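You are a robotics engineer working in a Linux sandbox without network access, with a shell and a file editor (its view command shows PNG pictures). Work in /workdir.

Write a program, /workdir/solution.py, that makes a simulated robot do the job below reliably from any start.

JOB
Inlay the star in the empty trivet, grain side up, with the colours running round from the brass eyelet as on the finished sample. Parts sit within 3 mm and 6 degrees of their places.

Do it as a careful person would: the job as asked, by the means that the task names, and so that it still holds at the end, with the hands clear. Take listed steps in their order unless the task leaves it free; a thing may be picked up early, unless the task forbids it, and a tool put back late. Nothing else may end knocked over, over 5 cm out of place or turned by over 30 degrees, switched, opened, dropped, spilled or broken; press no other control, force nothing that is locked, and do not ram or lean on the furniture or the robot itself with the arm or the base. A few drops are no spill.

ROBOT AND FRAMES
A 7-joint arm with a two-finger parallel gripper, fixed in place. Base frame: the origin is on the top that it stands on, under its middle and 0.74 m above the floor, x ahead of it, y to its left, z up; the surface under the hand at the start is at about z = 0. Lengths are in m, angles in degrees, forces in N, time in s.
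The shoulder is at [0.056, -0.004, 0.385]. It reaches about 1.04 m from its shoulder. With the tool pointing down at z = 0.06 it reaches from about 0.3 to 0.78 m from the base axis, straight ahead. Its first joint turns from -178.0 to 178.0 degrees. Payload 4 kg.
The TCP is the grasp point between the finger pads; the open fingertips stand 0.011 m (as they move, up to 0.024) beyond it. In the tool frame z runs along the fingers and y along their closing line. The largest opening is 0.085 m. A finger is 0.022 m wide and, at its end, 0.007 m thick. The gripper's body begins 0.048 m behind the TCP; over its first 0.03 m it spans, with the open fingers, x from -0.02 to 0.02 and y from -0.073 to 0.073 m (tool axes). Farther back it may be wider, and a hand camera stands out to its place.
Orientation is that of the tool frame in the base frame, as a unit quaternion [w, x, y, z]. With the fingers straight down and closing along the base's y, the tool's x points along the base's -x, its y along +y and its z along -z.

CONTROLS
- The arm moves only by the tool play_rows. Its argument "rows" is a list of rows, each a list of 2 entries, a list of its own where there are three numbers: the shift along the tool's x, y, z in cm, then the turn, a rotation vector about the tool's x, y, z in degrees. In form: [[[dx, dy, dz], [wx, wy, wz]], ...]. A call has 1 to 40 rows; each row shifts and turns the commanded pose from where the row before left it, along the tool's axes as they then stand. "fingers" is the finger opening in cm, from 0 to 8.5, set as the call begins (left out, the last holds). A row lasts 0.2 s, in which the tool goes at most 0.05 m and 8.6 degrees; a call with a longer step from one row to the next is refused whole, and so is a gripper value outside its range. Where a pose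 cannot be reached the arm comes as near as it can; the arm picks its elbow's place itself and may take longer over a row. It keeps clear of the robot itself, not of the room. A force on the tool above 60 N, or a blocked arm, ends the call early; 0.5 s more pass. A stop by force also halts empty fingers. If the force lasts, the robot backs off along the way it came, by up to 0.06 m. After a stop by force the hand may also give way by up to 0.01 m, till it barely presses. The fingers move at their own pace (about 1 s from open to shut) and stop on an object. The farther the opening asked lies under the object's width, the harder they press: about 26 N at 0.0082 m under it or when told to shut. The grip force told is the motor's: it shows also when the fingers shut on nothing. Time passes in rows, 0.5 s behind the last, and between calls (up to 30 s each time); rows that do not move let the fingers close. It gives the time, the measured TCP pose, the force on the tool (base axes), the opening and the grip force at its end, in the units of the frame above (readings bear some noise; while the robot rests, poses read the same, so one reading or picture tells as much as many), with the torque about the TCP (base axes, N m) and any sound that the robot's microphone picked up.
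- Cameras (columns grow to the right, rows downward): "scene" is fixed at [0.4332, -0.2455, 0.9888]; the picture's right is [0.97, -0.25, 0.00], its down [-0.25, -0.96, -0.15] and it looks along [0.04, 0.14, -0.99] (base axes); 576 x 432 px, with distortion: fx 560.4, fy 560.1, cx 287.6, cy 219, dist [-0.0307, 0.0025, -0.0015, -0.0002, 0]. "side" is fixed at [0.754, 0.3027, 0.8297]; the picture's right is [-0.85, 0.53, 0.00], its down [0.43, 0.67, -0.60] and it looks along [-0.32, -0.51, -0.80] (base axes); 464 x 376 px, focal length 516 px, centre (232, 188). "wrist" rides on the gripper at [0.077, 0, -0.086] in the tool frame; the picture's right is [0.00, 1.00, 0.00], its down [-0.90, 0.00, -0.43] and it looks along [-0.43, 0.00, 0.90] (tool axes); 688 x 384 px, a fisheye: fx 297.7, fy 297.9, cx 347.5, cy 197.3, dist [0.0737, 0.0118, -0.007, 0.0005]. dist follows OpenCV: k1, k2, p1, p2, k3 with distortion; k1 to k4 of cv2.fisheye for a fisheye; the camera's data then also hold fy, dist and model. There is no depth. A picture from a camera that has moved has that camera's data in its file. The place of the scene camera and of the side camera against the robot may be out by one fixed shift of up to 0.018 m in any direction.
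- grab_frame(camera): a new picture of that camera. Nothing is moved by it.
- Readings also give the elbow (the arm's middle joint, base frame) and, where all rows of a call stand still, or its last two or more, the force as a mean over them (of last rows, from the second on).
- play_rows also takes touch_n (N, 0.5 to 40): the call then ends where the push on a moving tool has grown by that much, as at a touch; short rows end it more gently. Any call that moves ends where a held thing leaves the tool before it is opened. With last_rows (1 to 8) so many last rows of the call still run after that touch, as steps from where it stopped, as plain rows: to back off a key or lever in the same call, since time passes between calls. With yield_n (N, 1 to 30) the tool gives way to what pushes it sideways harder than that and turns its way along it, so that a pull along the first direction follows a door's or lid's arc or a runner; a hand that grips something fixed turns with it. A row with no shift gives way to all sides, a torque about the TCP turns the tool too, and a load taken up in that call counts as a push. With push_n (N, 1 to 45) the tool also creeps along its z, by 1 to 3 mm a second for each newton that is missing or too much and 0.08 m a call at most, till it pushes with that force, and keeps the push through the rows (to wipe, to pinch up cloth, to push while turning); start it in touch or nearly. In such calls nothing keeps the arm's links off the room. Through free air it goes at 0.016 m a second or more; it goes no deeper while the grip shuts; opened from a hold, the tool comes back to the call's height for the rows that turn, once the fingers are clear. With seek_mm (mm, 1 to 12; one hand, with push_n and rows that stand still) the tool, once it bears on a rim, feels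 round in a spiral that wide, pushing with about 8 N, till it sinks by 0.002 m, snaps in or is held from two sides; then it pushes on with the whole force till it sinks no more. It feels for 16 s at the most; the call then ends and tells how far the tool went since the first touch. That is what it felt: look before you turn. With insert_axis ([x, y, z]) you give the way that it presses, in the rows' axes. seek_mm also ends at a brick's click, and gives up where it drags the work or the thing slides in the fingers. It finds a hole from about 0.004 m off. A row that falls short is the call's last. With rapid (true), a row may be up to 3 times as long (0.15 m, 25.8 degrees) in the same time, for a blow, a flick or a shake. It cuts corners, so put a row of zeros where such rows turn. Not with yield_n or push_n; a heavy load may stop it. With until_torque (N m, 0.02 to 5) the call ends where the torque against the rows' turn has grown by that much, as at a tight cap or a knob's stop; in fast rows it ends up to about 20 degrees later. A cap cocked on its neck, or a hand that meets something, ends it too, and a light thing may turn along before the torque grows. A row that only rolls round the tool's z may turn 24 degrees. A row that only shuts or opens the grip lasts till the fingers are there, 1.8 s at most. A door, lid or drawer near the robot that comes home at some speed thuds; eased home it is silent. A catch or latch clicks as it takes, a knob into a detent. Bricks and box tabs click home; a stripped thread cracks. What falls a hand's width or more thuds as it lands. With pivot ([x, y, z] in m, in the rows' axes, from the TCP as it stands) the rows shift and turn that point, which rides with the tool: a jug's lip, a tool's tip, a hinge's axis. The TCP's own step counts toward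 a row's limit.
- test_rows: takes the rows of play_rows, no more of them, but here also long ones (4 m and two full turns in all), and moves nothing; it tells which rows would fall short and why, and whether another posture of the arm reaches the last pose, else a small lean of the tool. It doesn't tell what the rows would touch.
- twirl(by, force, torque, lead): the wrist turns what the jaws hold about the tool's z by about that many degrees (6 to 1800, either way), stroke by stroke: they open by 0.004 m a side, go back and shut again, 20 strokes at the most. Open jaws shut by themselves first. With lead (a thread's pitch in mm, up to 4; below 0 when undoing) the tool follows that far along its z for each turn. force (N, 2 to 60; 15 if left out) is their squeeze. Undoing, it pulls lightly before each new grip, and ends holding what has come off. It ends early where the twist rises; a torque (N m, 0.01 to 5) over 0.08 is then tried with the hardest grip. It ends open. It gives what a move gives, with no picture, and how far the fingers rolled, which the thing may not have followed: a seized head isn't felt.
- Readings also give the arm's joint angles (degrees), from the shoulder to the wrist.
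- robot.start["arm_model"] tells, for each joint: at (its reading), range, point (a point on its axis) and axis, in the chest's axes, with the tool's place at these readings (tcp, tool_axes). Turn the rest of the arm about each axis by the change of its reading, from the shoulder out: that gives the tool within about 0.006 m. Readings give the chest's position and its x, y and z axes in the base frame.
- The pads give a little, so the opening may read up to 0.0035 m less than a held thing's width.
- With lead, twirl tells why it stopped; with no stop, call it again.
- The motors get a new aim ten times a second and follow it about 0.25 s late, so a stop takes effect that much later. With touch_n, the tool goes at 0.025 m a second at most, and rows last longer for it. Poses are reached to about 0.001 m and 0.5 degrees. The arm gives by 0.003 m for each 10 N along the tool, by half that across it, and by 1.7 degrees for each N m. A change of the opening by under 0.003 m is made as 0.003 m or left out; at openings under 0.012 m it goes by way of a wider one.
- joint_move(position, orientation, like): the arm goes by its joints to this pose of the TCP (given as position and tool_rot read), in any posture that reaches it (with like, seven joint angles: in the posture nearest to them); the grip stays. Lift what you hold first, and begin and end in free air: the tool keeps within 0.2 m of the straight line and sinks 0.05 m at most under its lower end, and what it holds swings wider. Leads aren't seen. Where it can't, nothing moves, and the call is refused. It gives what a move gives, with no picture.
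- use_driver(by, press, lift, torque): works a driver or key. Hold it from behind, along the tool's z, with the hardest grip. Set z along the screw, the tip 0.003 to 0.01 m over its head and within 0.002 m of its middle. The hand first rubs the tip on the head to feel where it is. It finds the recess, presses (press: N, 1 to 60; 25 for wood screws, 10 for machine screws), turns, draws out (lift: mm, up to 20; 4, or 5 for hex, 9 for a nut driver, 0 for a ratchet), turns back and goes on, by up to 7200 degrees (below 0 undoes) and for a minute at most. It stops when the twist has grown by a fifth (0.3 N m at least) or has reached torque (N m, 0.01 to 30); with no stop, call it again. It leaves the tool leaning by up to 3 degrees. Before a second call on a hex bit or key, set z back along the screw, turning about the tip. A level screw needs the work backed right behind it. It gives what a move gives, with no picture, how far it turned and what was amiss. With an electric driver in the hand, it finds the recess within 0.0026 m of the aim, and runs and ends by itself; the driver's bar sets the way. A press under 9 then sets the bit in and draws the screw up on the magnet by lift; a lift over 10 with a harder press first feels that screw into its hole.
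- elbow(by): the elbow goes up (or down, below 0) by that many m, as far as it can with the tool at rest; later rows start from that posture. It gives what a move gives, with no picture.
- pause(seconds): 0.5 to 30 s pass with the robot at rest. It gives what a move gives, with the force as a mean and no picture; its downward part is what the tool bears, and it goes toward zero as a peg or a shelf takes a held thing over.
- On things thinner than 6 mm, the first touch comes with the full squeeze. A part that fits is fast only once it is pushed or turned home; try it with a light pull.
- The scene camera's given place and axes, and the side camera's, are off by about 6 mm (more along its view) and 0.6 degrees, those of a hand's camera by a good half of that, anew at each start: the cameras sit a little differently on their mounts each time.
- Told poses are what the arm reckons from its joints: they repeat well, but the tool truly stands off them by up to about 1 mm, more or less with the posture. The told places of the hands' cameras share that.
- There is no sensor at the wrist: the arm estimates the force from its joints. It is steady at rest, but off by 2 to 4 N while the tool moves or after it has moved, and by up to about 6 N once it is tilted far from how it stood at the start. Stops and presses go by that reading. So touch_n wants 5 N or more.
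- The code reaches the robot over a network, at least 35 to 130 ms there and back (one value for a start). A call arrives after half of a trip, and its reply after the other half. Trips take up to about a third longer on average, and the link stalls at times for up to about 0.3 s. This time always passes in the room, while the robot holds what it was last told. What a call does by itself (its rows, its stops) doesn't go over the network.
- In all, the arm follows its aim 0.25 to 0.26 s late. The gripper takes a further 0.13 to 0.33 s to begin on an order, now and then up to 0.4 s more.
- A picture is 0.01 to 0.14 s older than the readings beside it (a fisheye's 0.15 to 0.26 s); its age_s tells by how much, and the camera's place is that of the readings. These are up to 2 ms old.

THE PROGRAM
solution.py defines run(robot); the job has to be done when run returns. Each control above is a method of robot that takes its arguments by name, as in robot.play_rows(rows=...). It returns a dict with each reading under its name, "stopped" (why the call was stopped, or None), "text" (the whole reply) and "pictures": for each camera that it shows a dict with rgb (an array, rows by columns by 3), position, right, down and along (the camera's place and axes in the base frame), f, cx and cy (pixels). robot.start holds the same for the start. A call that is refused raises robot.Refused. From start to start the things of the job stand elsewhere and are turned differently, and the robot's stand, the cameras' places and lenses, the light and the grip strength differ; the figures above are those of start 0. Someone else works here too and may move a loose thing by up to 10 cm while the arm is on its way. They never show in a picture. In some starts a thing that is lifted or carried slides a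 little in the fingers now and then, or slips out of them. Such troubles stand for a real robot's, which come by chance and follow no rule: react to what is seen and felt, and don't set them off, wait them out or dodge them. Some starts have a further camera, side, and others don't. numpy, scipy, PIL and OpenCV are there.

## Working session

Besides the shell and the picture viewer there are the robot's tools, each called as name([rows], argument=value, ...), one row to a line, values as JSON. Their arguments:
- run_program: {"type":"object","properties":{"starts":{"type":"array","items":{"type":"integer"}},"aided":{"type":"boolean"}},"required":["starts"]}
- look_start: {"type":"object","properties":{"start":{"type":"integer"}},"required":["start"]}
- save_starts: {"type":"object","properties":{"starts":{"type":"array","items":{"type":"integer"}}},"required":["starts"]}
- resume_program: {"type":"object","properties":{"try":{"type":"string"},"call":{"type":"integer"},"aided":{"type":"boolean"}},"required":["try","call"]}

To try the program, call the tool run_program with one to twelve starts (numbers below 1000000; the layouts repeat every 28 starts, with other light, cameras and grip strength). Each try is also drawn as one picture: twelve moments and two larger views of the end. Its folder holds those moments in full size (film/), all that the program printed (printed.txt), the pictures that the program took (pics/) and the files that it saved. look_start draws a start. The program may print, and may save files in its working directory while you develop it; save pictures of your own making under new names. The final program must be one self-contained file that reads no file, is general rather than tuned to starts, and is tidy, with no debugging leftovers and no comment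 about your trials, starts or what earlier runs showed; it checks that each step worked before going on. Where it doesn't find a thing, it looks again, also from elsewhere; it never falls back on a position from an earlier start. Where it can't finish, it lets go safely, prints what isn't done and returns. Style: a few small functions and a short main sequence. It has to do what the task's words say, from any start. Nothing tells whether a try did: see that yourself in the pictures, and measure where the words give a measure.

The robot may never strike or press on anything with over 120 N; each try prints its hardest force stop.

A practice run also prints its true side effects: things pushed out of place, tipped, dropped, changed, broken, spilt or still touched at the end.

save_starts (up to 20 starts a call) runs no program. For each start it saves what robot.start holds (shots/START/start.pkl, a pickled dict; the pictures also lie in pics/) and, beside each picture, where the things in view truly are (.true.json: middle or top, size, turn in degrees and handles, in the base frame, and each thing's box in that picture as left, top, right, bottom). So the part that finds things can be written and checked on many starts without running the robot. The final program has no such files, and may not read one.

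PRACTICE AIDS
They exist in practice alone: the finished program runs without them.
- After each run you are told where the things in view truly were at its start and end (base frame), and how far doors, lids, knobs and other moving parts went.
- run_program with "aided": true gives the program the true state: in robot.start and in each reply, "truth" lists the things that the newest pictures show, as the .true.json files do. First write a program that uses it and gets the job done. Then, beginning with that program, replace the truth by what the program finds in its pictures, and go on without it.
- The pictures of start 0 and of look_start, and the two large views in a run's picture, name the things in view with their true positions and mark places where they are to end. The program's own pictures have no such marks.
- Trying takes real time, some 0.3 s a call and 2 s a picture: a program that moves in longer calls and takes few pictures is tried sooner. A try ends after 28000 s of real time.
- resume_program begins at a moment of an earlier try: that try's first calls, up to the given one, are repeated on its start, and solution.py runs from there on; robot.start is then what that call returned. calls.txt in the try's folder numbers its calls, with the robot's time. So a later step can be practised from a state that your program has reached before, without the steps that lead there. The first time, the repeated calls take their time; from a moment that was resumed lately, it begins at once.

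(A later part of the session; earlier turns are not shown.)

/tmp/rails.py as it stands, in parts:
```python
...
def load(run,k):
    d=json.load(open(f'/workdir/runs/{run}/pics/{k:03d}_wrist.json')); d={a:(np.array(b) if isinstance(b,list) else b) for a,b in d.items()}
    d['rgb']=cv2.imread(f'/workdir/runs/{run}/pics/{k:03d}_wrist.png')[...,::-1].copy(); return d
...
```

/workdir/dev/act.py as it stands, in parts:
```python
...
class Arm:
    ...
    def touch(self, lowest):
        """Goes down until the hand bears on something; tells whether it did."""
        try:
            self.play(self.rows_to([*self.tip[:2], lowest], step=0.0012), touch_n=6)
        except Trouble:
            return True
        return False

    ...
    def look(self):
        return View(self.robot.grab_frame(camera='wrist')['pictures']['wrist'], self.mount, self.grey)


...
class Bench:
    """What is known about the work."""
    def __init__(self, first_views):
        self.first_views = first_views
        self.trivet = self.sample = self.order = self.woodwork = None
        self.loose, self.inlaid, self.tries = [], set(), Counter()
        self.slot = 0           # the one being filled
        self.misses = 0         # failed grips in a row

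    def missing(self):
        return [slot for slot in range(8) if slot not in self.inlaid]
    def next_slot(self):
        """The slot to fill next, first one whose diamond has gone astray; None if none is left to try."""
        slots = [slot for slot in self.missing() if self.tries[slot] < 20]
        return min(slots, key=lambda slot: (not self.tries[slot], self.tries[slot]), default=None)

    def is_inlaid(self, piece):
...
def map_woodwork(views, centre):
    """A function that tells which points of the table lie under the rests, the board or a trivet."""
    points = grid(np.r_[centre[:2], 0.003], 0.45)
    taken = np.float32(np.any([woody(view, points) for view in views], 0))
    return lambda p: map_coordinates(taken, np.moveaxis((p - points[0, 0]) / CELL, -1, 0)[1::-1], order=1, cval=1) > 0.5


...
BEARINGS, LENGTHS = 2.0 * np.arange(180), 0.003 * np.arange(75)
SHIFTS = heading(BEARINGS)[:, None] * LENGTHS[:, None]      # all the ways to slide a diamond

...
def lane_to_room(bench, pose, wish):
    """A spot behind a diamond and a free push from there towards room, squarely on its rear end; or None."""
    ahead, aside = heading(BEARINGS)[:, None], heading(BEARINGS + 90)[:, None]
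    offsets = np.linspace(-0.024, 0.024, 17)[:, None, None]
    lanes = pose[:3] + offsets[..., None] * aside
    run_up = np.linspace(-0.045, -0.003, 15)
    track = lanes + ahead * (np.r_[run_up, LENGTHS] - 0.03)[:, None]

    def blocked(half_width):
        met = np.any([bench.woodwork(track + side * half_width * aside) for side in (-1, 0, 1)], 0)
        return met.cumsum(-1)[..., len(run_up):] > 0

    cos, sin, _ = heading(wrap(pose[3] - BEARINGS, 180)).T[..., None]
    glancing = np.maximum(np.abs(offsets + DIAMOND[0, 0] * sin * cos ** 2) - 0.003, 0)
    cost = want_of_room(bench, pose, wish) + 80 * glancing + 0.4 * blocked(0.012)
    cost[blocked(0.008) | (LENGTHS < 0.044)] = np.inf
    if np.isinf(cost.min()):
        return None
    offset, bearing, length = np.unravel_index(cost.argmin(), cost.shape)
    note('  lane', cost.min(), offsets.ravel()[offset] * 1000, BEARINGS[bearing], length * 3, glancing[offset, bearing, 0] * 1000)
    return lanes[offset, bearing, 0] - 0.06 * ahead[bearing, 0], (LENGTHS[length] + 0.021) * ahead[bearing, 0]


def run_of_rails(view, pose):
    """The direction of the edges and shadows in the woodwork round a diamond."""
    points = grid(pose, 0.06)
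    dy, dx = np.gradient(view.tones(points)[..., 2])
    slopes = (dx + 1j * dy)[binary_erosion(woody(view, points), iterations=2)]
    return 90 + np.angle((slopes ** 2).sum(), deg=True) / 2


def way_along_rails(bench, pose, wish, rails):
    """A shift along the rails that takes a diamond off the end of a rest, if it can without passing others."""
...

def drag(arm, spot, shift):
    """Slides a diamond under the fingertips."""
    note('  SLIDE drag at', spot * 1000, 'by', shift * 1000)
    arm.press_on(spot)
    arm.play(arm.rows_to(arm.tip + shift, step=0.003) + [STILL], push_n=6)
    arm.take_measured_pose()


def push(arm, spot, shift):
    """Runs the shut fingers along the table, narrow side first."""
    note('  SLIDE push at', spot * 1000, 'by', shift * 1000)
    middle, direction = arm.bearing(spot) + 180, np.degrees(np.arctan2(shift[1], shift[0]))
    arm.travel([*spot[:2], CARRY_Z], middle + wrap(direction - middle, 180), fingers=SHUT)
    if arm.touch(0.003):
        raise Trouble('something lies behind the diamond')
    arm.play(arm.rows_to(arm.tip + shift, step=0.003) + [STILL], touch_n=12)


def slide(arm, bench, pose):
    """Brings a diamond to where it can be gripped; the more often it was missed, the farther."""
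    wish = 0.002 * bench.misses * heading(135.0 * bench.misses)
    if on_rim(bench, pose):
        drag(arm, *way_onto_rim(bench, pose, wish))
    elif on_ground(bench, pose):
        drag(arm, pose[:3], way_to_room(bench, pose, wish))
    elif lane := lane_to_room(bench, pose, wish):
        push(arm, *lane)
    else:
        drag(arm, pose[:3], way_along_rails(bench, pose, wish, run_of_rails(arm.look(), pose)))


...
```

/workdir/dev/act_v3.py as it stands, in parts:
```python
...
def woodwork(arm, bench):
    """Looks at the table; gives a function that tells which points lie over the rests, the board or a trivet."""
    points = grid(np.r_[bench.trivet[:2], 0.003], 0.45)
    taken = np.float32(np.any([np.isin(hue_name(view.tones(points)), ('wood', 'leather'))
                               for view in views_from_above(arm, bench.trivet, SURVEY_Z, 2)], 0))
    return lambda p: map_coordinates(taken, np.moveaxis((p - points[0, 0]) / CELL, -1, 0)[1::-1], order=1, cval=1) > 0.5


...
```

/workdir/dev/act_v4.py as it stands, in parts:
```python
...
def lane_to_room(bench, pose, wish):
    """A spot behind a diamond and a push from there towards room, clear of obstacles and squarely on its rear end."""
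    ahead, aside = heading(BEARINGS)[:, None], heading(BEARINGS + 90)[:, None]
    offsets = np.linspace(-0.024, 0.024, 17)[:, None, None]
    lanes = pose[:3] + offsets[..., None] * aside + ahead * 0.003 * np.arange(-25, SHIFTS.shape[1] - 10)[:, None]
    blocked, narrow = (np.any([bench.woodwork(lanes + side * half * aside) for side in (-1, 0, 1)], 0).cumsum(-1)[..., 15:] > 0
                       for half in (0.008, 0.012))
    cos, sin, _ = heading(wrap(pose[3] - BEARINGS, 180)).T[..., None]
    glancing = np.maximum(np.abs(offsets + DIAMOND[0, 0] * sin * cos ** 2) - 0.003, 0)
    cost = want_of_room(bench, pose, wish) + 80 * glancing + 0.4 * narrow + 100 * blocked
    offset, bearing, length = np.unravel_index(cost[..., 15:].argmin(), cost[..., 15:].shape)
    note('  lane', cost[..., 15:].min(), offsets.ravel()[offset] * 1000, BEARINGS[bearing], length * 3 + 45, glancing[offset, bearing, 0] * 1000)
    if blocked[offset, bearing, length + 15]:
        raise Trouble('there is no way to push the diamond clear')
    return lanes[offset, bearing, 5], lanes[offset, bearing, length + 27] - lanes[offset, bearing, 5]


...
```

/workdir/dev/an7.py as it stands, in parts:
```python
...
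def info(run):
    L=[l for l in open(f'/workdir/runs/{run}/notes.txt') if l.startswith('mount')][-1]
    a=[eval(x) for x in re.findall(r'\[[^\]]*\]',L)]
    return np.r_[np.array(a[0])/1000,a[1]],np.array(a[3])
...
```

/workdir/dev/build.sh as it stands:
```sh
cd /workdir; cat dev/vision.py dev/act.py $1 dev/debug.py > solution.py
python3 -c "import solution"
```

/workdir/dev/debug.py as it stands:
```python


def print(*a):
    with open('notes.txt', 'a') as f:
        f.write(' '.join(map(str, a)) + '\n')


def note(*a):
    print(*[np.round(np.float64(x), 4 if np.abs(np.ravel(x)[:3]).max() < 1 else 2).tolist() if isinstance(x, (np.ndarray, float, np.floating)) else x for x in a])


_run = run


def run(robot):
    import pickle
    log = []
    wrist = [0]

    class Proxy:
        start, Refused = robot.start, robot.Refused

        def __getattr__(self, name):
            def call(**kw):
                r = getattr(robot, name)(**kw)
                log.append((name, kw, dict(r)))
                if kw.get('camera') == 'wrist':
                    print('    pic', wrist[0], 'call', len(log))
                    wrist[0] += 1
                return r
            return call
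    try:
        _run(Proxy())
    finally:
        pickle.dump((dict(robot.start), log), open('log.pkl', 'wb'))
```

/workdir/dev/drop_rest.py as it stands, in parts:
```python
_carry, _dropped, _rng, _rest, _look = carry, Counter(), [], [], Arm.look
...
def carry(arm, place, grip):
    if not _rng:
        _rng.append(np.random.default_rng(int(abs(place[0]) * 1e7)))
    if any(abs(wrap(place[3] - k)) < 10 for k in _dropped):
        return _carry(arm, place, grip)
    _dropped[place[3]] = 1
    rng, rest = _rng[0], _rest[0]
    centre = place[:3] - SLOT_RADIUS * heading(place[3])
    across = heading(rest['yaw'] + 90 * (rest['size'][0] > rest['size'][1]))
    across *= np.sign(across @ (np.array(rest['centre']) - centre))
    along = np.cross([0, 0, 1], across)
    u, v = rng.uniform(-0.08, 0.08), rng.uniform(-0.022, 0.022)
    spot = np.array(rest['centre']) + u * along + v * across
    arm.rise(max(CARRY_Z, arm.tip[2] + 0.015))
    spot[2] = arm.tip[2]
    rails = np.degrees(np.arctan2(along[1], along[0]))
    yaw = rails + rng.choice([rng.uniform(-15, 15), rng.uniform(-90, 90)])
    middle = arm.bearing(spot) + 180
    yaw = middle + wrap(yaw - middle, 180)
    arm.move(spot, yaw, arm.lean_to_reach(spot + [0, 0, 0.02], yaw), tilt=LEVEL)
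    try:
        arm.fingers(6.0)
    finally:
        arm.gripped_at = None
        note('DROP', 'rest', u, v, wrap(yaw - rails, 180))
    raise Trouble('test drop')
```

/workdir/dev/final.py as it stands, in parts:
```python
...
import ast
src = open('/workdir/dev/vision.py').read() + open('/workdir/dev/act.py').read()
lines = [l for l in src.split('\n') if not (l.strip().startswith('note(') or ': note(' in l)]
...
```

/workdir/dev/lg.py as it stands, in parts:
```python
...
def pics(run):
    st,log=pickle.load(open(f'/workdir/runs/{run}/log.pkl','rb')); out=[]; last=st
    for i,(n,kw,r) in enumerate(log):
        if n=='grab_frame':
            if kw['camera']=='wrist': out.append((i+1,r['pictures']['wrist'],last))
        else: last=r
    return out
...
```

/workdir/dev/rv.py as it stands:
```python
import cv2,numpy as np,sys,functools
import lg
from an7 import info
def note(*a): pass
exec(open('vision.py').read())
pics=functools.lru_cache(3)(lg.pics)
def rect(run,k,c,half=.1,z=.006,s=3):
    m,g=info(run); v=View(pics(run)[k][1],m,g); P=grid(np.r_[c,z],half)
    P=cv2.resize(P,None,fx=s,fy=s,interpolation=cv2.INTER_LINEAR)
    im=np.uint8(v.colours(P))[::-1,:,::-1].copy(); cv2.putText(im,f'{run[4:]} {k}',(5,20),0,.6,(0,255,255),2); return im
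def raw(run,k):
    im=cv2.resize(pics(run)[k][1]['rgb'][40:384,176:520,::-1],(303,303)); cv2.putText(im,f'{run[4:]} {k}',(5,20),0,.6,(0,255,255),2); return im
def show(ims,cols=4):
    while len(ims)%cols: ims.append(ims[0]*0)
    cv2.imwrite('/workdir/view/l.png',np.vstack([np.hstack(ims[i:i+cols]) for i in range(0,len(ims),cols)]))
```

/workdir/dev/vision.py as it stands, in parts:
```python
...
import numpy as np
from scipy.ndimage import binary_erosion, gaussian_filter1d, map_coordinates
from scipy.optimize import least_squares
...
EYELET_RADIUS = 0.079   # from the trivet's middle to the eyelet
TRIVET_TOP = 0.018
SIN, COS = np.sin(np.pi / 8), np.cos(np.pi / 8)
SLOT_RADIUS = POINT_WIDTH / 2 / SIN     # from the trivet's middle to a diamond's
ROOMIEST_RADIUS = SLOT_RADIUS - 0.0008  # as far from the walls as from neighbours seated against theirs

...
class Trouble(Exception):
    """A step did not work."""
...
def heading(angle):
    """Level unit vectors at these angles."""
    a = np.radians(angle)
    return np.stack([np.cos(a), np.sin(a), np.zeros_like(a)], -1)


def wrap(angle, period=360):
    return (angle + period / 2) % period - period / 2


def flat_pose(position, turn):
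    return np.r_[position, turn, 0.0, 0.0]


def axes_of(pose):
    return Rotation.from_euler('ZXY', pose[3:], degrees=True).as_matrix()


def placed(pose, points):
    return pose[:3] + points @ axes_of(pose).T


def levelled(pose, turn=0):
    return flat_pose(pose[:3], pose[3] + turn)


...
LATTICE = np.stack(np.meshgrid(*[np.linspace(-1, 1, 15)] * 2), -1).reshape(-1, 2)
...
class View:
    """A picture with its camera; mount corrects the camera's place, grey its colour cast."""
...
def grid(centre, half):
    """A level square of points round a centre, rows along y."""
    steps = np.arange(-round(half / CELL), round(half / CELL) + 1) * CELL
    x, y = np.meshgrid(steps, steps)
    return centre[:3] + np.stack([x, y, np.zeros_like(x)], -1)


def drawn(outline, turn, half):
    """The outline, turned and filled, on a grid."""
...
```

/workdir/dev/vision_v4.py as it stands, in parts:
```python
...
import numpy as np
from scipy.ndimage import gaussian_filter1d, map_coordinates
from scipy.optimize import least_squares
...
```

```bash
cd /workdir && grep -E "DROP|SLIDE|rails|MISSED|^SLOT|Trouble" runs/021_start2/notes.txt | cut -c1-130 | head -40; echo; grep -E "DROP|SLIDE|rails|MISSED|^SLOT" runs/021_start27/notes.txt | cut -c1-130 | head -50
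```

```text
SLOT 0 try 0 t 66.2
DROP rest -0.0213 0.0091 2.85
Trouble: test drop
SLOT 0 try 1 t 124.7
  rails 155.39 2.0
  SLIDE drag at [458.51, 436.5, 11.52] by [109.63, -48.81, 0.0]
Trouble: the blue diamond could not be gripped where it lay
SLOT 0 try 2 t 197.2
  rails 155.98 2.15
  SLIDE drag at [566.4, 390.79, 11.63] by [126.07, -56.13, 0.0]
Trouble: the blue diamond could not be gripped where it lay
SLOT 0 try 3 t 272.5
  SLIDE push at [734.0, 391.7, 11.72] by [-30.99, -58.27, 0.0]
Trouble: something lies behind the diamond
SLOT 0 try 4 t 330.9
  SLIDE push at [731.05, 394.7, 11.58] by [-28.06, -63.03, 0.0]
Trouble: something lies behind the diamond
SLOT 0 try 5 t 393.7
  MISSED
Trouble: the blue diamond could not be gripped where it lay
SLOT 0 try 6 t 449.9
  MISSED
  SLIDE push at [735.69, 391.61, 11.49] by [-30.99, -58.27, 0.0]
Trouble: something lies behind the diamond
SLOT 0 try 7 t 519.2
  SLIDE push at [738.07, 390.02, 11.63] by [-33.0, -57.16, 0.0]
Trouble: something lies behind the diamond
SLOT 0 try 8 t 583.5
  rails 50.69 1.14
  SLIDE drag at [690.04, 348.67, 11.84] by [-59.78, -71.24, 0.0]
Trouble: the blue diamond could not be gripped where it lay
SLOT 0 try 9 t 651.4
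  SLIDE push at [612.52, 225.27, 11.68] by [44.16, 49.05, 0.0]
Trouble: the blue diamond could not be gripped where it lay
SLOT 0 try 10 t 723.9
  rails 113.85 2.03
  SLIDE drag at [645.02, 307.37, 11.56] by [59.79, -134.29, 0.0]
Trouble: the blue diamond could not be gripped where it lay
Trouble: a loose blue diamond was not found
Trouble: a loose blue diamond was not found

SLOT 0 try 0 t 71.8
DROP rest 0.0378 0.0177 66.8
SLOT 0 try 1 t 130.9
  rails 137.13 2.77
  SLIDE drag at [606.19, 33.39, 11.01] by [-86.95, 78.29, 0.0]
SLOT 0 try 2 t 201.3
  rails 138.59 2.27
  SLIDE drag at [522.7, 110.26, 10.99] by [149.37, -134.5, 0.0]
SLOT 0 try 3 t 280.5
  SLIDE push at [718.96, -9.79, 11.08] by [-66.0, 0.0, 0.0]
SLOT 0 try 4 t 343.9
  SLIDE push at [719.46, -11.76, 10.92] by [-65.96, 2.3, 0.0]
SLOT 0 try 5 t 411.2
  MISSED
SLOT 0 try 6 t 470.1
  MISSED
  SLIDE push at [720.6, -11.67, 11.1] by [-65.96, 2.3, 0.0]
SLOT 0 try 7 t 540.1
  SLIDE push at [720.6, -10.42, 11.12] by [-66.0, 0.0, 0.0]
SLOT 0 try 8 t 608.3
  SLIDE push at [721.45, -12.68, 11.0] by [-65.96, 2.3, 0.0]
SLOT 0 try 9 t 675.9
  SLIDE push at [720.74, -10.47, 11.18] by [-66.0, 0.0, 0.0]
SLOT 0 try 10 t 744.3
  SLIDE push at [721.05, -10.14, 11.06] by [-66.0, 0.0, 0.0]
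SLOT 0 try 11 t 811.8
  MISSED
SLOT 0 try 12 t 871.3
  MISSED
  SLIDE push at [721.79, -7.17, 10.9] by [-66.0, 0.0, 0.0]
SLOT 0 try 13 t 940.8
  SLIDE push at [721.97, -10.3, 10.92] by [-66.0, 0.0, 0.0]
SLOT 0 try 14 t 1009.3
  SLIDE push at [721.09, -7.37, 11.0] by [-66.0, 0.0, 0.0]
SLOT 0 try 15 t 1076.7
  SLIDE push at [720.84, -10.78, 11.01] by [-66.0, 0.0, 0.0]
SLOT 0 try 16 t 1143.4
  SLIDE push at [720.74, -10.36, 11.01] by [-66.0, 0.0, 0.0]
SLOT 0 try 17 t 1209.7
  MISSED
SLOT 0 try 18 t 1268.3
  MISSED
  SLIDE push at [720.98, -4.56, 11.0] by [-65.96, -2.3, 0.0]
SLOT 0 try 19 t 1337.3
  SLIDE push at [721.42, -8.94, 10.97] by [-65.96, 2.3, 0.0]
SLOT 1 try 0 t 1392.9
DROP rest 0.0467 -0.0141 -61.24
SLOT 1 try 1 t 1441.2
SLOT 2 try 0 t 1506.6
DROP rest -0.0472 0.0093 13.87
```

View /workdir/runs/021_start2/film.png

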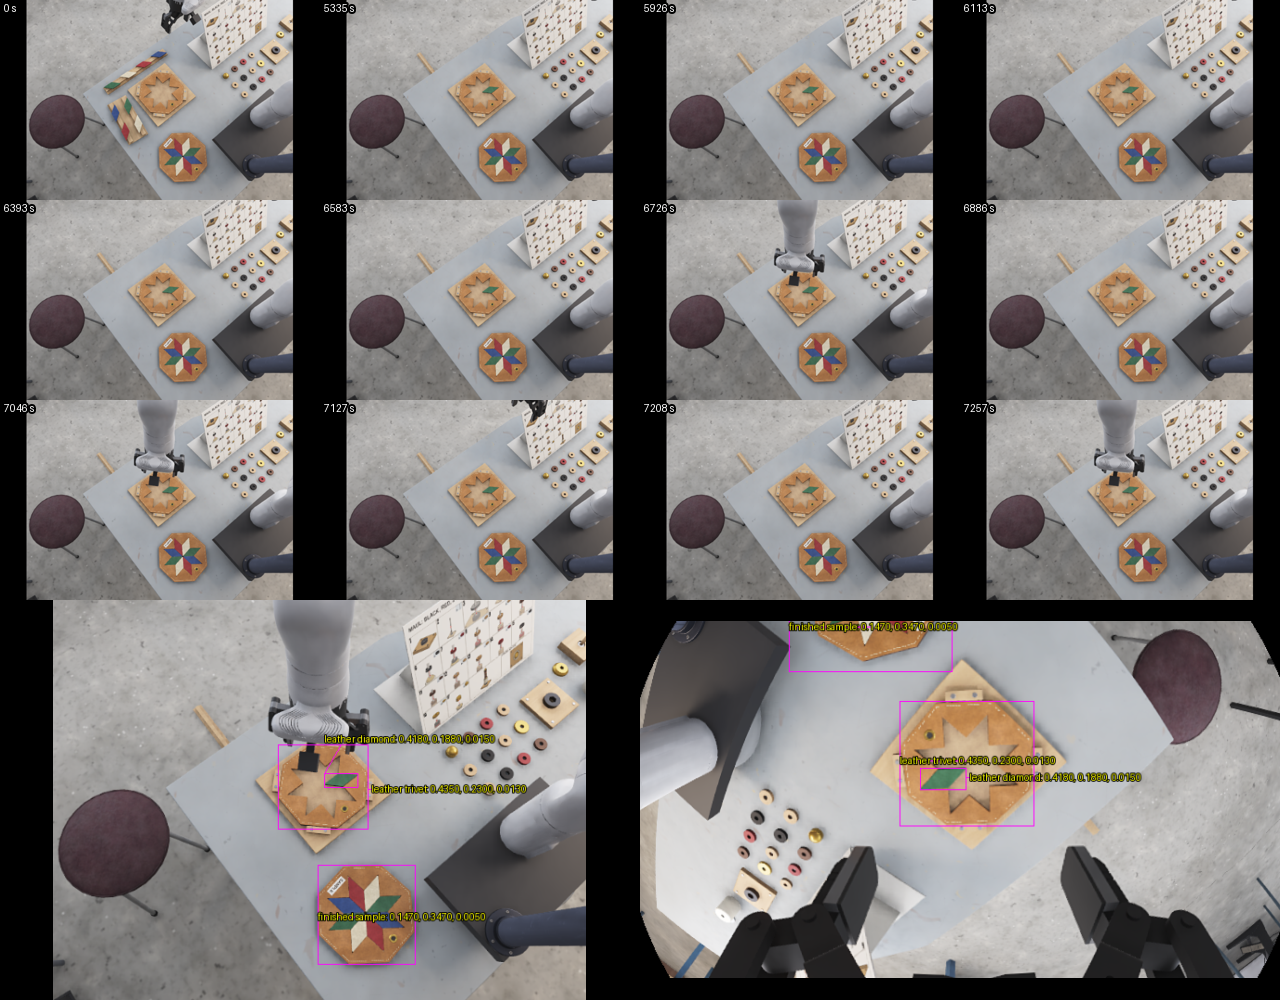

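```bash
cd /workdir && python3 - <<'EOF'
p='dev/act.py'
s=open(p).read()
def rep(a,b):
    global s
    assert s.count(a)==1,(s.count(a),a)
    s=s.replace(a,b)
a=s.index('def run_of_rails'); b=s.index('def drag(')
s=s[:a]+'''def find_groove(bench, pose):
    """The pose of the two-railed rest in whose groove a diamond lies, or None."""
    points = grid(pose, 0.26)
    wood, turns, scores = np.float32(bench.woodwork(points)), range(0, 180, 2), []
    for turn in turns:
        rest, margin = (drawn(CORNERS * (REST_HALF + extra), turn, 0.14) for extra in (0, 0.014))
        scores.append(cv2.filter2D(wood, -1, rest / rest.sum() - (margin - rest) / (margin - rest).sum()))
    turn, i, j = np.unravel_index(np.argmax(scores), np.shape(scores))
    rest = flat_pose(points[i, j], turns[turn])
    along, across, _ = np.abs((pose[:3] - rest[:3]) @ axes_of(rest))
    note('  rest', rest[:2] * 1000, rest[3], np.max(scores), along * 1000, across * 1000)
    return rest if np.max(scores) > 0.6 and along < REST_HALF[0] + 0.02 and across < 0.028 else None


def lane_out_of_groove(bench, pose, rest):
    """A spot behind a diamond and a push from there along the groove, out at the end with more room."""
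    lanes = []
    for end in (rest, levelled(rest, 180)):
        ahead, along = heading(end[3]), (pose[:3] - end[:3]) @ heading(end[3])
        beyond = placed(end, [REST_HALF[0] + 0.04, 0, 0] + LATTICE @ np.diag([0.035, 0.03, 0])[:2])
        lanes.append((bench.woodwork(beyond).mean() - along,
                      end[:3] + (along - 0.06) * ahead, (REST_HALF[0] - along + 0.045) * ahead))
    return min(lanes, key=lambda lane: lane[0])[1:]


'''+s[b:]
rep('''SHIFTS = heading(BEARINGS)''','''CORNERS = np.array([[1, 1, 0], [-1, 1, 0], [-1, -1, 0], [1, -1, 0]])
SHIFTS = heading(BEARINGS)''')
rep('''def push(arm, spot, shift):
    """Runs the shut fingers along the table, narrow side first."""
''','''def push(arm, spot, shift, floor=0.0):
    """Runs the shut fingers just over a floor, narrow side first."""
''')
rep('''    if arm.touch(0.003):
''','''    if arm.touch(floor + 0.003):
''')
rep('''    elif lane := lane_to_room(bench, pose, wish):
        push(arm, *lane)
    else:
        drag(arm, pose[:3], way_along_rails(bench, pose, wish, run_of_rails(arm.look(), pose)))
''','''    elif (rest := find_groove(bench, pose)) is None:
        push(arm, *lane_to_room(bench, pose, wish))
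    elif bench.order[bench.slot] in bench.put_off:
        push(arm, *lane_out_of_groove(bench, pose, rest), GROOVE_FLOOR)
    else:
        bench.put_off.add(bench.order[bench.slot])
''')
rep('''    """A spot behind a diamond and a free push from there towards room, squarely on its rear end; or None."""
''','''    """A spot behind a diamond and a push from there towards room, clear of obstacles and squarely on its rear end."""
''')
rep('''    if np.isinf(cost.min()):
        return None
''','''    if np.isinf(cost.min()):
        raise Trouble('there is no way to push the diamond clear')
''')
rep('''        self.misses = 0         # failed grips in a row
''','''        self.misses = 0         # failed grips in a row
        self.put_off = set()    # colours that wait until the other diamonds are out of the way
''')
rep('''        return min(slots, key=lambda slot: (not self.tries[slot], self.tries[slot]), default=None)
''','''        return min(slots, key=lambda s: (self.order[s] in self.put_off, not self.tries[s], self.tries[s]), default=None)
''')
open(p,'w').write(s)
p='dev/vision.py'
s=open(p).read()
rep('from scipy.ndimage import binary_erosion, gaussian_filter1d, map_coordinates','from scipy.ndimage import gaussian_filter1d, map_coordinates')
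rep('''TRIVET_TOP = 0.018
''','''TRIVET_TOP = 0.018
REST_HALF = np.array([0.11, 0.05, 0])   # half the size of the rest with two rails
GROOVE_FLOOR = 0.005    # between those rails
''')
open(p,'w').write(s)
EOF
cat dev/lg.py | head -12; sed -n 1,14p dev/an7.py
cat > dev/t_groove.py <<'EOF'
import glob,json,pickle,time,numpy as np
import lg
from an7 import info
out=[]
def note(*a): out[:]=a
exec(open('vision.py').read()+open('act.py').read())
for run in sorted(glob.glob('/workdir/runs/01[56]_*'))[:15]:
    run=run.split('/')[-1]; k=int(run.split('start')[1])
    rest=None
    for f in glob.glob(f'/workdir/shots/{k}/pics/*true.json'):
        T=json.load(open(f))['things']
        for t in T:
            if t['name']=='short inlay rest': rest=t
            if t['name']=='leather trivet': tv=t
    if rest is None: continue
    m,g=info(run); P=lg.pics(run)
    idx=[i for i,p in enumerate(P) if p[1]['position'][2]>0.3]
    views=[View(P[i][1],m,g) for i in idx[4:6]]
    b=Bench([]); b.trivet=np.r_[tv['centre'],tv['yaw'],0,0]; b.woodwork=map_woodwork(views,b.trivet)
    t0=time.time(); r=find_groove(b,np.r_[np.array(rest['centre'])+.07*heading(rest['yaw']+90),0,0,0])
    print(run,idx[4:6],np.round(out[1]-1000*np.array(rest['centre'][:2]),1),round(wrap(out[2]-rest['yaw']-90,180),1),round(float(out[3]),2),round(time.time()-t0,2))
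EOF
cd dev && python3 t_groove.py
```

```text
import pickle,sys,cv2,numpy as np
sys.path.insert(0,'/workdir')
def pics(run):
    st,log=pickle.load(open(f'/workdir/runs/{run}/log.pkl','rb')); out=[]; last=st
    for i,(n,kw,r) in enumerate(log):
        if n=='grab_frame':
            if kw['camera']=='wrist': out.append((i+1,r['pictures']['wrist'],last))
        else: last=r
    return out
if __name__=='__main__':
    P=pics(sys.argv[1]); idx=eval(sys.argv[2]); sc=float(sys.argv[3]); cols=int(sys.argv[4]); crop=len(sys.argv)>5; ims=[]
    for i in idx:
import numpy as np, cv2, pickle, re
from lg import pics
def note(*a): pass
exec(open('vision.py').read())
def info(run):
    L=[l for l in open(f'/workdir/runs/{run}/notes.txt') if l.startswith('mount')][-1]
    a=[eval(x) for x in re.findall(r'\[[^\]]*\]',L)]
    return np.r_[np.array(a[0])/1000,a[1]],np.array(a[3])
if __name__=='__main__':
    np.set_printoptions(precision=2,suppress=True,linewidth=150)
    for run,i,pose in (('012_start23',31,[.4537,-.1855,.018,247]),('012_start23',32,[.4537,-.1865,.018,247]),('012_start23',36,[.4531,-.187,.018,247]),('012_start9',24,[.521,-.0927,.018,172.9])):
        m,g=info(run); v=View(pics(run)[i][1],m,g); pose=np.r_[pose,0,0]
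        P=placed(pose,np.array([[x,0,0] for x in (-.03,-.015,0,.015,.03)]))
        print(run,i,g,v.colours(P).round().tolist(),'\n',v.tones(P).round(2).tolist(),hue_name(v.tones(P)))
015_start10 [9, 10] [-1.9  0.8] 1.0 0.65 0.41
015_start15 [8, 9] [-2.4  0.6] 0.0 0.7 0.32
015_start25 [8, 9] [-3.5 -2.5] -1.0 0.69 0.38
015_start7 [9, 10] [-3.5 -0.5] 1.0 0.69 0.39
015_start8 [9, 10] [-3.5 -0.5] -1.0 0.66 0.39
016_start10 [9, 10] [-1.9  0.8] 1.0 0.66 0.37
016_start12 [8, 9] [-2.8 -2. ] 0.0 0.69 0.35
016_start13 [8, 9] [ 1.2 -0.1] -1.0 0.67 0.36
016_start14 [9, 10] [-3.2 -0.3] -1.0 0.64 0.38
016_start16 [9, 10] [-1.2 -0.3] -1.0 0.63 0.39
016_start19 [8, 9] [ 0.1 -1.2] 1.0 0.68 0.39
016_start20 [8, 9] [-5.2 -0.3] 1.0 0.69 0.4
```

```bash
cd /workdir && python3 - <<'EOF'
p='dev/act.py'
s=open(p).read()
def rep(a,b):
    global s
    assert s.count(a)==1,(s.count(a),a)
    s=s.replace(a,b)
rep('''    points = grid(pose, 0.26)
    wood, turns, scores = np.float32(bench.woodwork(points)), range(0, 180, 2), []
''','''    points = grid(bench.trivet, 0.44)
    wood = np.float32(bench.woodwork(points) & (np.linalg.norm(points - bench.trivet[:3], axis=-1) > 0.13))
    turns, scores = range(0, 180, 2), []
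''')
rep('np.max(scores) > 0.6 and','np.max(scores) > 0.45 and')
open(p,'w').write(s)

p='dev/drop_rest.py'
s=open(p).read()
rep('''    if any(abs(wrap(place[3] - k)) < 10 for k in _dropped):
        return _carry(arm, place, grip)
    _dropped[place[3]] = 1
''','''    bench = _bench[0]
    done = len(bench.inlaid)
    quota = {FIRST: 1, 6: 3, 7: 4}.get(done, 0)
    if _dropped[done] >= quota:
        return _carry(arm, place, grip)
    _dropped[done] += 1
    bench.tries[bench.slot] = min(bench.tries[bench.slot], 1)
''')
s+='''

FIRST, _bench, _inlay = 1, [], inlay


def inlay(arm, bench):
    _bench[:] = [bench]
    if bench.tries[bench.slot] > 9:
        raise SystemExit
    _inlay(arm, bench)
'''
s=s.replace("raise SystemExit","bench.tries.update({k: 20 for k in range(8)})\n        raise Trouble('gave up')")
open(p,'w').write(s)
EOF
cd dev && python3 t_groove.py && cd .. && sh dev/build.sh dev/drop_rest.py
```

```text
015_start10 [9, 10] [-3.  1.] 1.0 0.66 0.68
015_start15 [8, 9] [-2. -0.] 0.0 0.7 0.64
015_start25 [8, 9] [-3. -2.] -1.0 0.69 0.69
015_start7 [9, 10] [-3.  0.] 1.0 0.69 0.71
015_start8 [9, 10] [-3.  0.] -1.0 0.66 0.69
016_start10 [9, 10] [-3.  1.] 1.0 0.66 0.65
016_start12 [8, 9] [-2. -3.] 0.0 0.69 0.68
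016_start13 [8, 9] [1. 0.] -1.0 0.67 0.66
016_start14 [9, 10] [-3.  2.] -1.0 0.62 0.67
016_start16 [9, 10] [-2.  0.] -1.0 0.63 0.67
016_start19 [8, 9] [-1.  0.] 1.0 0.69 0.63
016_start20 [8, 9] [-6.  1.] 1.0 0.69 0.62
```

run_program(starts=[27,2], aided=true)

```text
start 27: the program ran to its end; ended at 3049 s after 1135 calls; force stops 0; side effects: none; picture: runs/022_start27/film.png
truly, at the start (base frame, m): leather diamond middle [0.604, -0.27, 0.016], turned 24.0 degrees; leather diamond middle [0.573, 0.022, 0.016], turned 116.0 degrees; leather diamond middle [0.735, -0.132, 0.016], turned 24.0 degrees; leather diamond middle [0.691, 0.005, 0.016], turned 116.0 degrees; leather diamond middle [0.617, 0.072, 0.016], turned 116.0 degrees; leather diamond middle [0.67, -0.201, 0.016], turned 24.0 degrees; leather diamond middle [0.647, -0.044, 0.016], turned 116.0 degrees; leather diamond middle [0.539, -0.339, 0.016], turned 24.0 degrees; leather trivet middle [0.47, -0.145, 0.013], turned 45.0 degrees; cap nut middle [0.159, -0.269, 0.01], turned -45.0 degrees; long inlay rest middle [0.637, -0.235, 0.007], turned 46.0 degrees; leaflet middle [0.148, -0.515, 0.133], turned -135.0 degrees; leather washer middle [0.114, -0.315, 0.004], turned -135.0 degrees; leather washer middle [0.114, -0.224, 0.004], turned -135.0 degrees; leather washer middle [0.069, -0.269, 0.004], turned -135.0 degrees; leather washer middle [0.069, -0.36, 0.004], turned -135.0 degrees
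truly, at the end (base frame, m): leather diamond middle [0.489, -0.187, 0.015], turned 112.0 degrees; leather diamond middle [0.454, -0.187, 0.015], turned -113.0 degrees; leather diamond middle [0.429, -0.162, 0.015], turned -157.0 degrees; leather diamond middle [0.513, -0.162, 0.015], turned -23.0 degrees; leather diamond middle [0.454, -0.103, 0.015], turned 113.0 degrees; leather diamond middle [0.489, -0.103, 0.015], turned 68.0 degrees; leather diamond middle [0.513, -0.127, 0.015], turned -158.0 degrees; leather diamond middle [0.429, -0.127, 0.015], turned -22.0 degrees; leather trivet middle [0.471, -0.145, 0.013], turned 45.0 degrees; long inlay rest middle [0.639, -0.236, 0.007], turned 47.0 degrees; short inlay rest middle [0.637, 0.05, 0.007], turned 43.0 degrees; finished sample middle [0.341, 0.122, 0.005], turned 75.0 degrees; cap nut middle [0.159, -0.269, 0.01], turned -45.0 degrees

start 2: the program ran to its end; ended at 2002 s after 791 calls; force stops 0; side effects: none; picture: runs/022_start2/film.png
truly, at the start (base frame, m): leather diamond middle [0.609, 0.203, 0.016], turned 66.0 degrees; leather diamond middle [0.383, 0.41, 0.016], turned 149.0 degrees; leather diamond middle [0.615, 0.393, 0.016], turned 66.0 degrees; leather diamond middle [0.491, 0.461, 0.016], turned 149.0 degrees; leather diamond middle [0.392, 0.475, 0.016], turned 149.0 degrees; leather diamond middle [0.612, 0.298, 0.016], turned 66.0 degrees; leather diamond middle [0.482, 0.396, 0.016], turned 149.0 degrees; leather diamond middle [0.606, 0.108, 0.016], turned 66.0 degrees; leather trivet middle [0.435, 0.23, 0.013], turned 90.0 degrees; long inlay rest middle [0.611, 0.25, 0.007], turned 88.0 degrees; cap nut middle [0.303, -0.078, 0.01],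 turned 0.0 degrees; leaflet middle [0.469, -0.26, 0.133], turned -90.0 degrees; leather washer middle [0.303, -0.142, 0.004], turned -90.0 degrees; leather washer middle [0.239, -0.078, 0.004], turned -90.0 degrees; leather washer middle [0.303, -0.206, 0.004], turned -90.0 degrees
truly, at the end (base frame, m): leather diamond middle [0.477, 0.214, 0.015], turned 158.0 degrees; leather diamond middle [0.453, 0.189, 0.015], turned -67.0 degrees; leather diamond middle [0.418, 0.189, 0.015], turned -112.0 degrees; leather diamond middle [0.476, 0.248, 0.015], turned 23.0 degrees; leather diamond middle [0.393, 0.249, 0.015], turned 158.0 degrees; leather diamond middle [0.418, 0.273, 0.015], turned 113.0 degrees; leather diamond middle [0.453, 0.273, 0.015], turned 67.0 degrees; leather diamond middle [0.393, 0.214, 0.015], turned 23.0 degrees; leather trivet middle [0.435, 0.231, 0.013], turned 90.0 degrees; short inlay rest middle [0.407, 0.423, 0.007], turned 84.0 degrees; long inlay rest middle [0.612, 0.251, 0.007], turned 88.0 degrees; finished sample middle [0.147, 0.347, 0.005], turned 98.0 degrees; cap nut middle [0.303, -0.078, 0.01], turned 0.0 degrees
```

```bash
cd /workdir && for r in 022_start27 022_start2; do echo == $r; grep -E "DROP|SLIDE|  rest|MISSED|^SLOT|Trouble|  top" runs/$r/notes.txt | grep -v "test drop\|could not be gripped" | sed -E 's/ t [0-9.]+//; s/ gap .*//; s/  +/ /g' | cut -c1-90 | tr '\n' '|' | sed 's/|DROP/\nDROP/g'; echo; done
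```

```text
== 022_start27
SLOT 0 try 0| top 0.0188 tilt [1.56, -1.25] held up 0.1955|SLOT 1 try 0| top 0.0189 tilt [-2.6, -0.77] held up 0.2004
DROP rest -0.0761 0.0034 5.66|SLOT 1 try 1| rest [631.66, 15.78] 138.0 0.6715 79.26 0.3118|SLOT 2 try 0| top 0.0188 tilt [-2.95, -1.53] held up 0.2|Trouble: stopped in row 7: the held thing left the tool; the commanded pose is now the mea|SLOT 2 try 1| top 0.0234 tilt [-2.84, -1.87] held up 0.4839|SLOT 3 try 0| top 0.0189 tilt [2.71, -1.63] held up -0.2014|SLOT 4 try 0| top 0.0189 tilt [-2.07, -0.88] held up 0.5589|SLOT 6 try 0| top 0.0191 tilt [-1.77, 0.68] held up 0.4955|SLOT 7 try 0| top 0.019 tilt [-2.22, -0.65] held up -0.2838|SLOT 1 try 2| rest [632.93, 13.73] 138.0 0.8102 77.55 1.36| SLIDE push at [735.14, -78.3, 18.0] by [-172.82, 155.61, 0.0]|SLOT 1 try 3| rest [632.68, 31.9] 138.0 0.7967 103.32 7.34| SLIDE push at [600.48, 60.88, 18.0] by [-38.41, 34.58, 0.0]|SLOT 1 try 4| top 0.0189 tilt [2.79, -0.38] held up -0.4014
DROP rest 0.0614 -0.0032 13.38|SLOT 1 try 2| rest [632.71, 33.93] 136.0 0.7361 60.53 5.78| SLIDE push at [632.32, 34.3, 18.0] by [-67.95, 65.62, 0.0]|SLOT 1 try 3| rest [628.69, 32.07] 138.0 0.8197 116.52 10.89| SLIDE push at [586.69, 69.89, 18.0] by [-28.6, 25.75, 0.0]|SLOT 1 try 4| rest [626.69, 32.05] 140.0 0.8368 123.95 5.86| SLIDE push at [577.71, 73.16, 18.0] by [-23.79, 19.96, 0.0]|SLOT 1 try 5| top 0.0098 tilt [0.53, 4.31] held up 2.29| MISSED|SLOT 1 try 6| rest [626.73, 32.21] 140.0 0.8419 130.51 7.71| SLIDE push at [558.06, 158.08, 10.08] by [-42.42, -50.56, 0.0]|Trouble: something lies behind the diamond|SLOT 1 try 7| top 0.0092 tilt [-2.88, 5.67] held up 0.5052
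DROP rest -0.027 -0.0108 -10.14|SLOT 1 try 2| rest [628.62, 32.1] 138.0 0.7673 29.51 9.79| SLIDE push at [695.14, -27.8, 18.0] by [-137.12, 123.46, 0.0]|SLOT 1 try 3| rest [626.65, 32.28] 138.0 0.777 0.7159 16.57| SLIDE push at [670.71, -7.38, 18.0] by [-114.66, 103.24, 0.0]|SLOT 1 try 4| top 0.0173 tilt [19.92, 1.46] held up 0.395| MISSED|SLOT 1 try 5| rest [620.86, 32.02] 140.0 0.7942 17.88 16.23| SLIDE push at [653.12, 4.94, 18.0] by [-105.04, 88.14, 0.0]|SLOT 1 try 6| top 0.0174 tilt [21.06, -0.75] held up 1.26| MISSED|SLOT 1 try 7| rest [620.58, 30.06] 138.0 0.7971 45.47 15.98| SLIDE push at [631.38, 20.34, 18.0] by [-81.4, 73.29, 0.0]|SLOT 1 try 8| top 0.0175 tilt [21.37, -4.08] held up 1.05|Trouble: stopped in row 8: the held thing left the tool; the commanded pose is now the mea|SLOT 1 try 2| rest [618.81, 30.29] 138.0 0.7754 41.79 8.32| SLIDE push at [632.34, 18.11, 18.0] by [-84.13, 75.75, 0.0]|SLOT 1 try 3| rest [620.74, 32.36] 138.0 0.8019 135.36 10.03| SLIDE push at [556.01, 157.86, 9.68] by [-49.05, -44.16, 0.0]|SLOT 1 try 4| top 0.0093 tilt [0.86, 3.14] held up 0.022|SLOT 5 try 0| rest [618.46, 34.27] 138.0 0.7881 84.94 7.96| SLIDE push at [599.92, 50.96, 18.0] by [-52.06, 46.88, 0.0]|SLOT 5 try 1| rest [620.56, 34.28] 138.0 0.8512 118.16 16.25| SLIDE push at [577.34, 73.19, 18.0] by [-27.38, 24.65, 0.0]|SLOT 5 try 2| rest [620.34, 34.32] 138.0 0.8547 124.64 14.71| SLIDE push at [572.31, 77.57, 18.0] by [-22.56, 20.32, 0.0]|SLOT 5 try 3| rest [620.35, 34.27] 138.0 0.8483 125.17 14.98| SLIDE push at [571.91, 77.88, 18.0] by [-22.17, 19.96, 0.0]|SLOT 5 try 4| top 0.0136 tilt [-20.46, 10.58] held up 0.887| MISSED|SLOT 5 try 5| top 0.0098 tilt [-2.26, 4.86] held up -0.2967
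DROP rest -0.0027 -0.0123 5.32|SLOT 5 try 2| rest [622.62, 34.28] 138.0 0.7848 3.81 10.09| SLIDE push at [670.04, -8.41, 18.0] by [-118.02, 106.26, 0.0]|SLOT 5 try 3| rest [626.49, 40.16] 134.0 0.8236 112.95 7.21| SLIDE push at [589.71, 78.25, 18.0] by [-29.21, 30.24, 0.0]|SLOT 5 try 4| top 0.0104 tilt [-0.2, 5.01] held up -0.1144
DROP rest 0.0215 -0.0068 6.16|SLOT 5 try 2| rest [626.61, 42.15] 134.0 0.7757 19.35 5.77| SLIDE push at [654.85, 12.9, 18.0] by [-94.23, 97.58, 0.0]|SLOT 5 try 3| rest [630.57, 48.16] 132.0 0.8062 114.66 7.42| SLIDE push at [593.99, 88.78, 18.0] by [-26.99, 29.97, 0.0]|SLOT 5 try 4| top 0.0104 tilt [-0.32, 5.42] held up -0.2052
DROP rest 0.0218 0.0131 27.0|SLOT 5 try 2| rest [630.53, 50.12] 132.0 0.7359 18.59 8.72| SLIDE push at [658.24, 19.35, 18.0] by [-91.28, 101.37, 0.0]|SLOT 5 try 3| top 0.0183 tilt [-18.78, 6.94] held up -0.5313|Trouble: stopped in row 7: the held thing left the tool; the commanded pose is now the mea|SLOT 5 try 2| rest [632.67, 50.09] 132.0 0.7258 36.86 7.54| SLIDE push at [617.19, 67.29, 18.0] by [79.05, -87.8, 0.0]|SLOT 5 try 3| top 0.0107 tilt [0.07, -5.45] held up -0.2877|Trouble: stopped in row 26: the held thing left the tool; the commanded pose is now the me|SLOT 5 try 4| top 0.0236 tilt [-2.14, 0.52] held up 0.3779|
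== 022_start2
SLOT 0 try 0| top 0.0193 tilt [1.11, -1.08] held up 0.1085|SLOT 1 try 0| top 0.0191 tilt [-0.9434, 0.2024] held up -0.0114
DROP rest 0.0143 0.0095 25.04|SLOT 1 try 1| top 0.0177 tilt [-28.07, 0.27] held up 6.58| MISSED|SLOT 1 try 2| top 0.0175 tilt [-25.29, 0.66] held up 5.33| MISSED| rest [435.84, 436.57] 172.0 0.6664 16.42 1.2|SLOT 2 try 0| top 0.0195 tilt [-2.6, -1.56] held up -0.1309|SLOT 3 try 0| top 0.0193 tilt [2.61, -0.98] held up 0.2918|SLOT 4 try 0| top 0.0194 tilt [-1.19, 0.16] held up 0.305|SLOT 6 try 0| top 0.0196 tilt [4.18, -3.01] held up -0.1162|SLOT 7 try 0| top 0.0195 tilt [1.79, 2.15] held up -0.0015|SLOT 1 try 3| rest [436.18, 441.65] 174.0 0.8263 17.33 0.3186| SLIDE push at [478.62, 437.19, 18.0] by [-136.92, 14.39, 0.0]|SLOT 1 try 4| top 0.0196 tilt [2.09, 0.4] held up 0.3082
DROP rest -0.0394 -0.0052 -3.32|SLOT 1 try 2| rest [435.93, 441.41] 172.0 0.8229 39.68 3.34| SLIDE push at [534.64, 427.54, 18.0] by [-192.79, 27.09, 0.0]|SLOT 1 try 3| rest [423.99, 433.41] 174.0 0.8937 104.29 6.47| SLIDE push at [379.94, 438.04, 18.0] by [-50.43, 5.3, 0.0]|SLOT 1 try 4| top 0.0099 tilt [-2.69, 5.99] held up 1.18| MISSED|SLOT 1 try 5| top 0.011 tilt [-3.5, 5.69] held up 0.1989
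DROP rest -0.0124 -0.0108 41.5|SLOT 1 try 2| rest [424.25, 430.93] 176.0 0.8579 12.06 10.09| SLIDE push at [496.13, 425.9, 18.0] by [-166.65, 11.65, 0.0]|SLOT 1 try 3| rest [417.81, 435.31] 174.0 0.9007 116.42 7.36| SLIDE push at [361.7, 441.21, 18.0] by [-38.37, 4.03, 0.0]|SLOT 1 try 4| top 0.0107 tilt [-0.44, -6.48] held up -0.3123
DROP rest -0.0763 -0.014 -5.24|SLOT 1 try 2| rest [417.95, 433.63] 174.0 0.8748 75.97 11.48| SLIDE push at [433.83, 431.96, 18.0] by [78.6, -8.26, 0.0]|SLOT 1 try 3| top 0.0173 tilt [-19.92, 2.28] held up 1.32|SLOT 5 try 0| top 0.0065 tilt [2.58, -1.54] held up -0.0915
DROP rest -0.0644 -0.0049 -9.9|SLOT 5 try 1| rest [419.81, 429.46] 172.0 0.8829 62.5 3.4| SLIDE push at [422.29, 429.11, 18.0] by [91.6, -12.87, 0.0]|SLOT 5 try 2| rest [421.79, 431.48] 174.0 0.9134 118.89 10.03| SLIDE push at [480.36, 425.32, 18.0] by [35.91, -3.77, 0.0]|SLOT 5 try 3| top 0.0105 tilt [-0.56, -5.15] held up -0.0231
DROP rest 0.0589 0.0123 -61.98|SLOT 5 try 2| top 0.0196 tilt [1.39, -0.09] held up -0.1198
DROP rest -0.0027 -0.0194 2.24|SLOT 5 try 2| rest [419.86, 433.55] 174.0 0.8596 1.78 13.76| SLIDE push at [481.3, 427.09, 18.0] by [-155.92, 16.39, 0.0]|SLOT 5 try 3| top 0.0174 tilt [17.43, 5.67] held up 0.4176| MISSED|SLOT 5 try 4| rest [417.62, 431.2] 174.0 0.8591 9.37 10.79| SLIDE push at [467.97, 425.9, 18.0] by [-144.83, 15.22, 0.0]|SLOT 5 try 5| rest [409.75, 427.46] 174.0 0.8753 34.86 14.55| SLIDE push at [434.75, 424.83, 18.0] by [-119.48, 12.56, 0.0]|SLOT 5 try 6| top 0.0177 tilt [-19.78, -0.16] held up 0.5412
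DROP rest -0.0027 0.0149 78.16|SLOT 5 try 2| top 0.0188 tilt [6.76, -7.8] held up 0.1104|
```

```bash
cd /workdir/dev && cat > sl.py <<'EOF'
"""close-up before each slide/grip of one run: python3 sl.py RUN FIRST COUNT"""
import sys,re
from rv import *
run=sys.argv[1]; L=open(f'/workdir/runs/{run}/notes.txt').read().split('\n'); pic=0; ims=[]; lab=''
for l in L:
    m=re.match(r'\s+pic (\d+)',l)
    if m: pic=int(m[1])
    if l.startswith('DROP'): lab='D '
    if 'SLIDE' in l or (l.startswith('  top') and lab):
        ims.append((pic,lab+('push' if 'push' in l else 'drag' if 'drag' in l else 'grip'))); lab='' if l.startswith('  top') else ' '
a,n=int(sys.argv[2]),int(sys.argv[3]); out=[]
for k,t in ims[a:a+n]:
    im=raw(run,k); cv2.putText(im,t,(5,45),0,.6,(0,255,255),2); out.append(im)
print(len(ims)); show(out,5)
EOF
python3 sl.py 022_start27 0 15
```

```text
35
```

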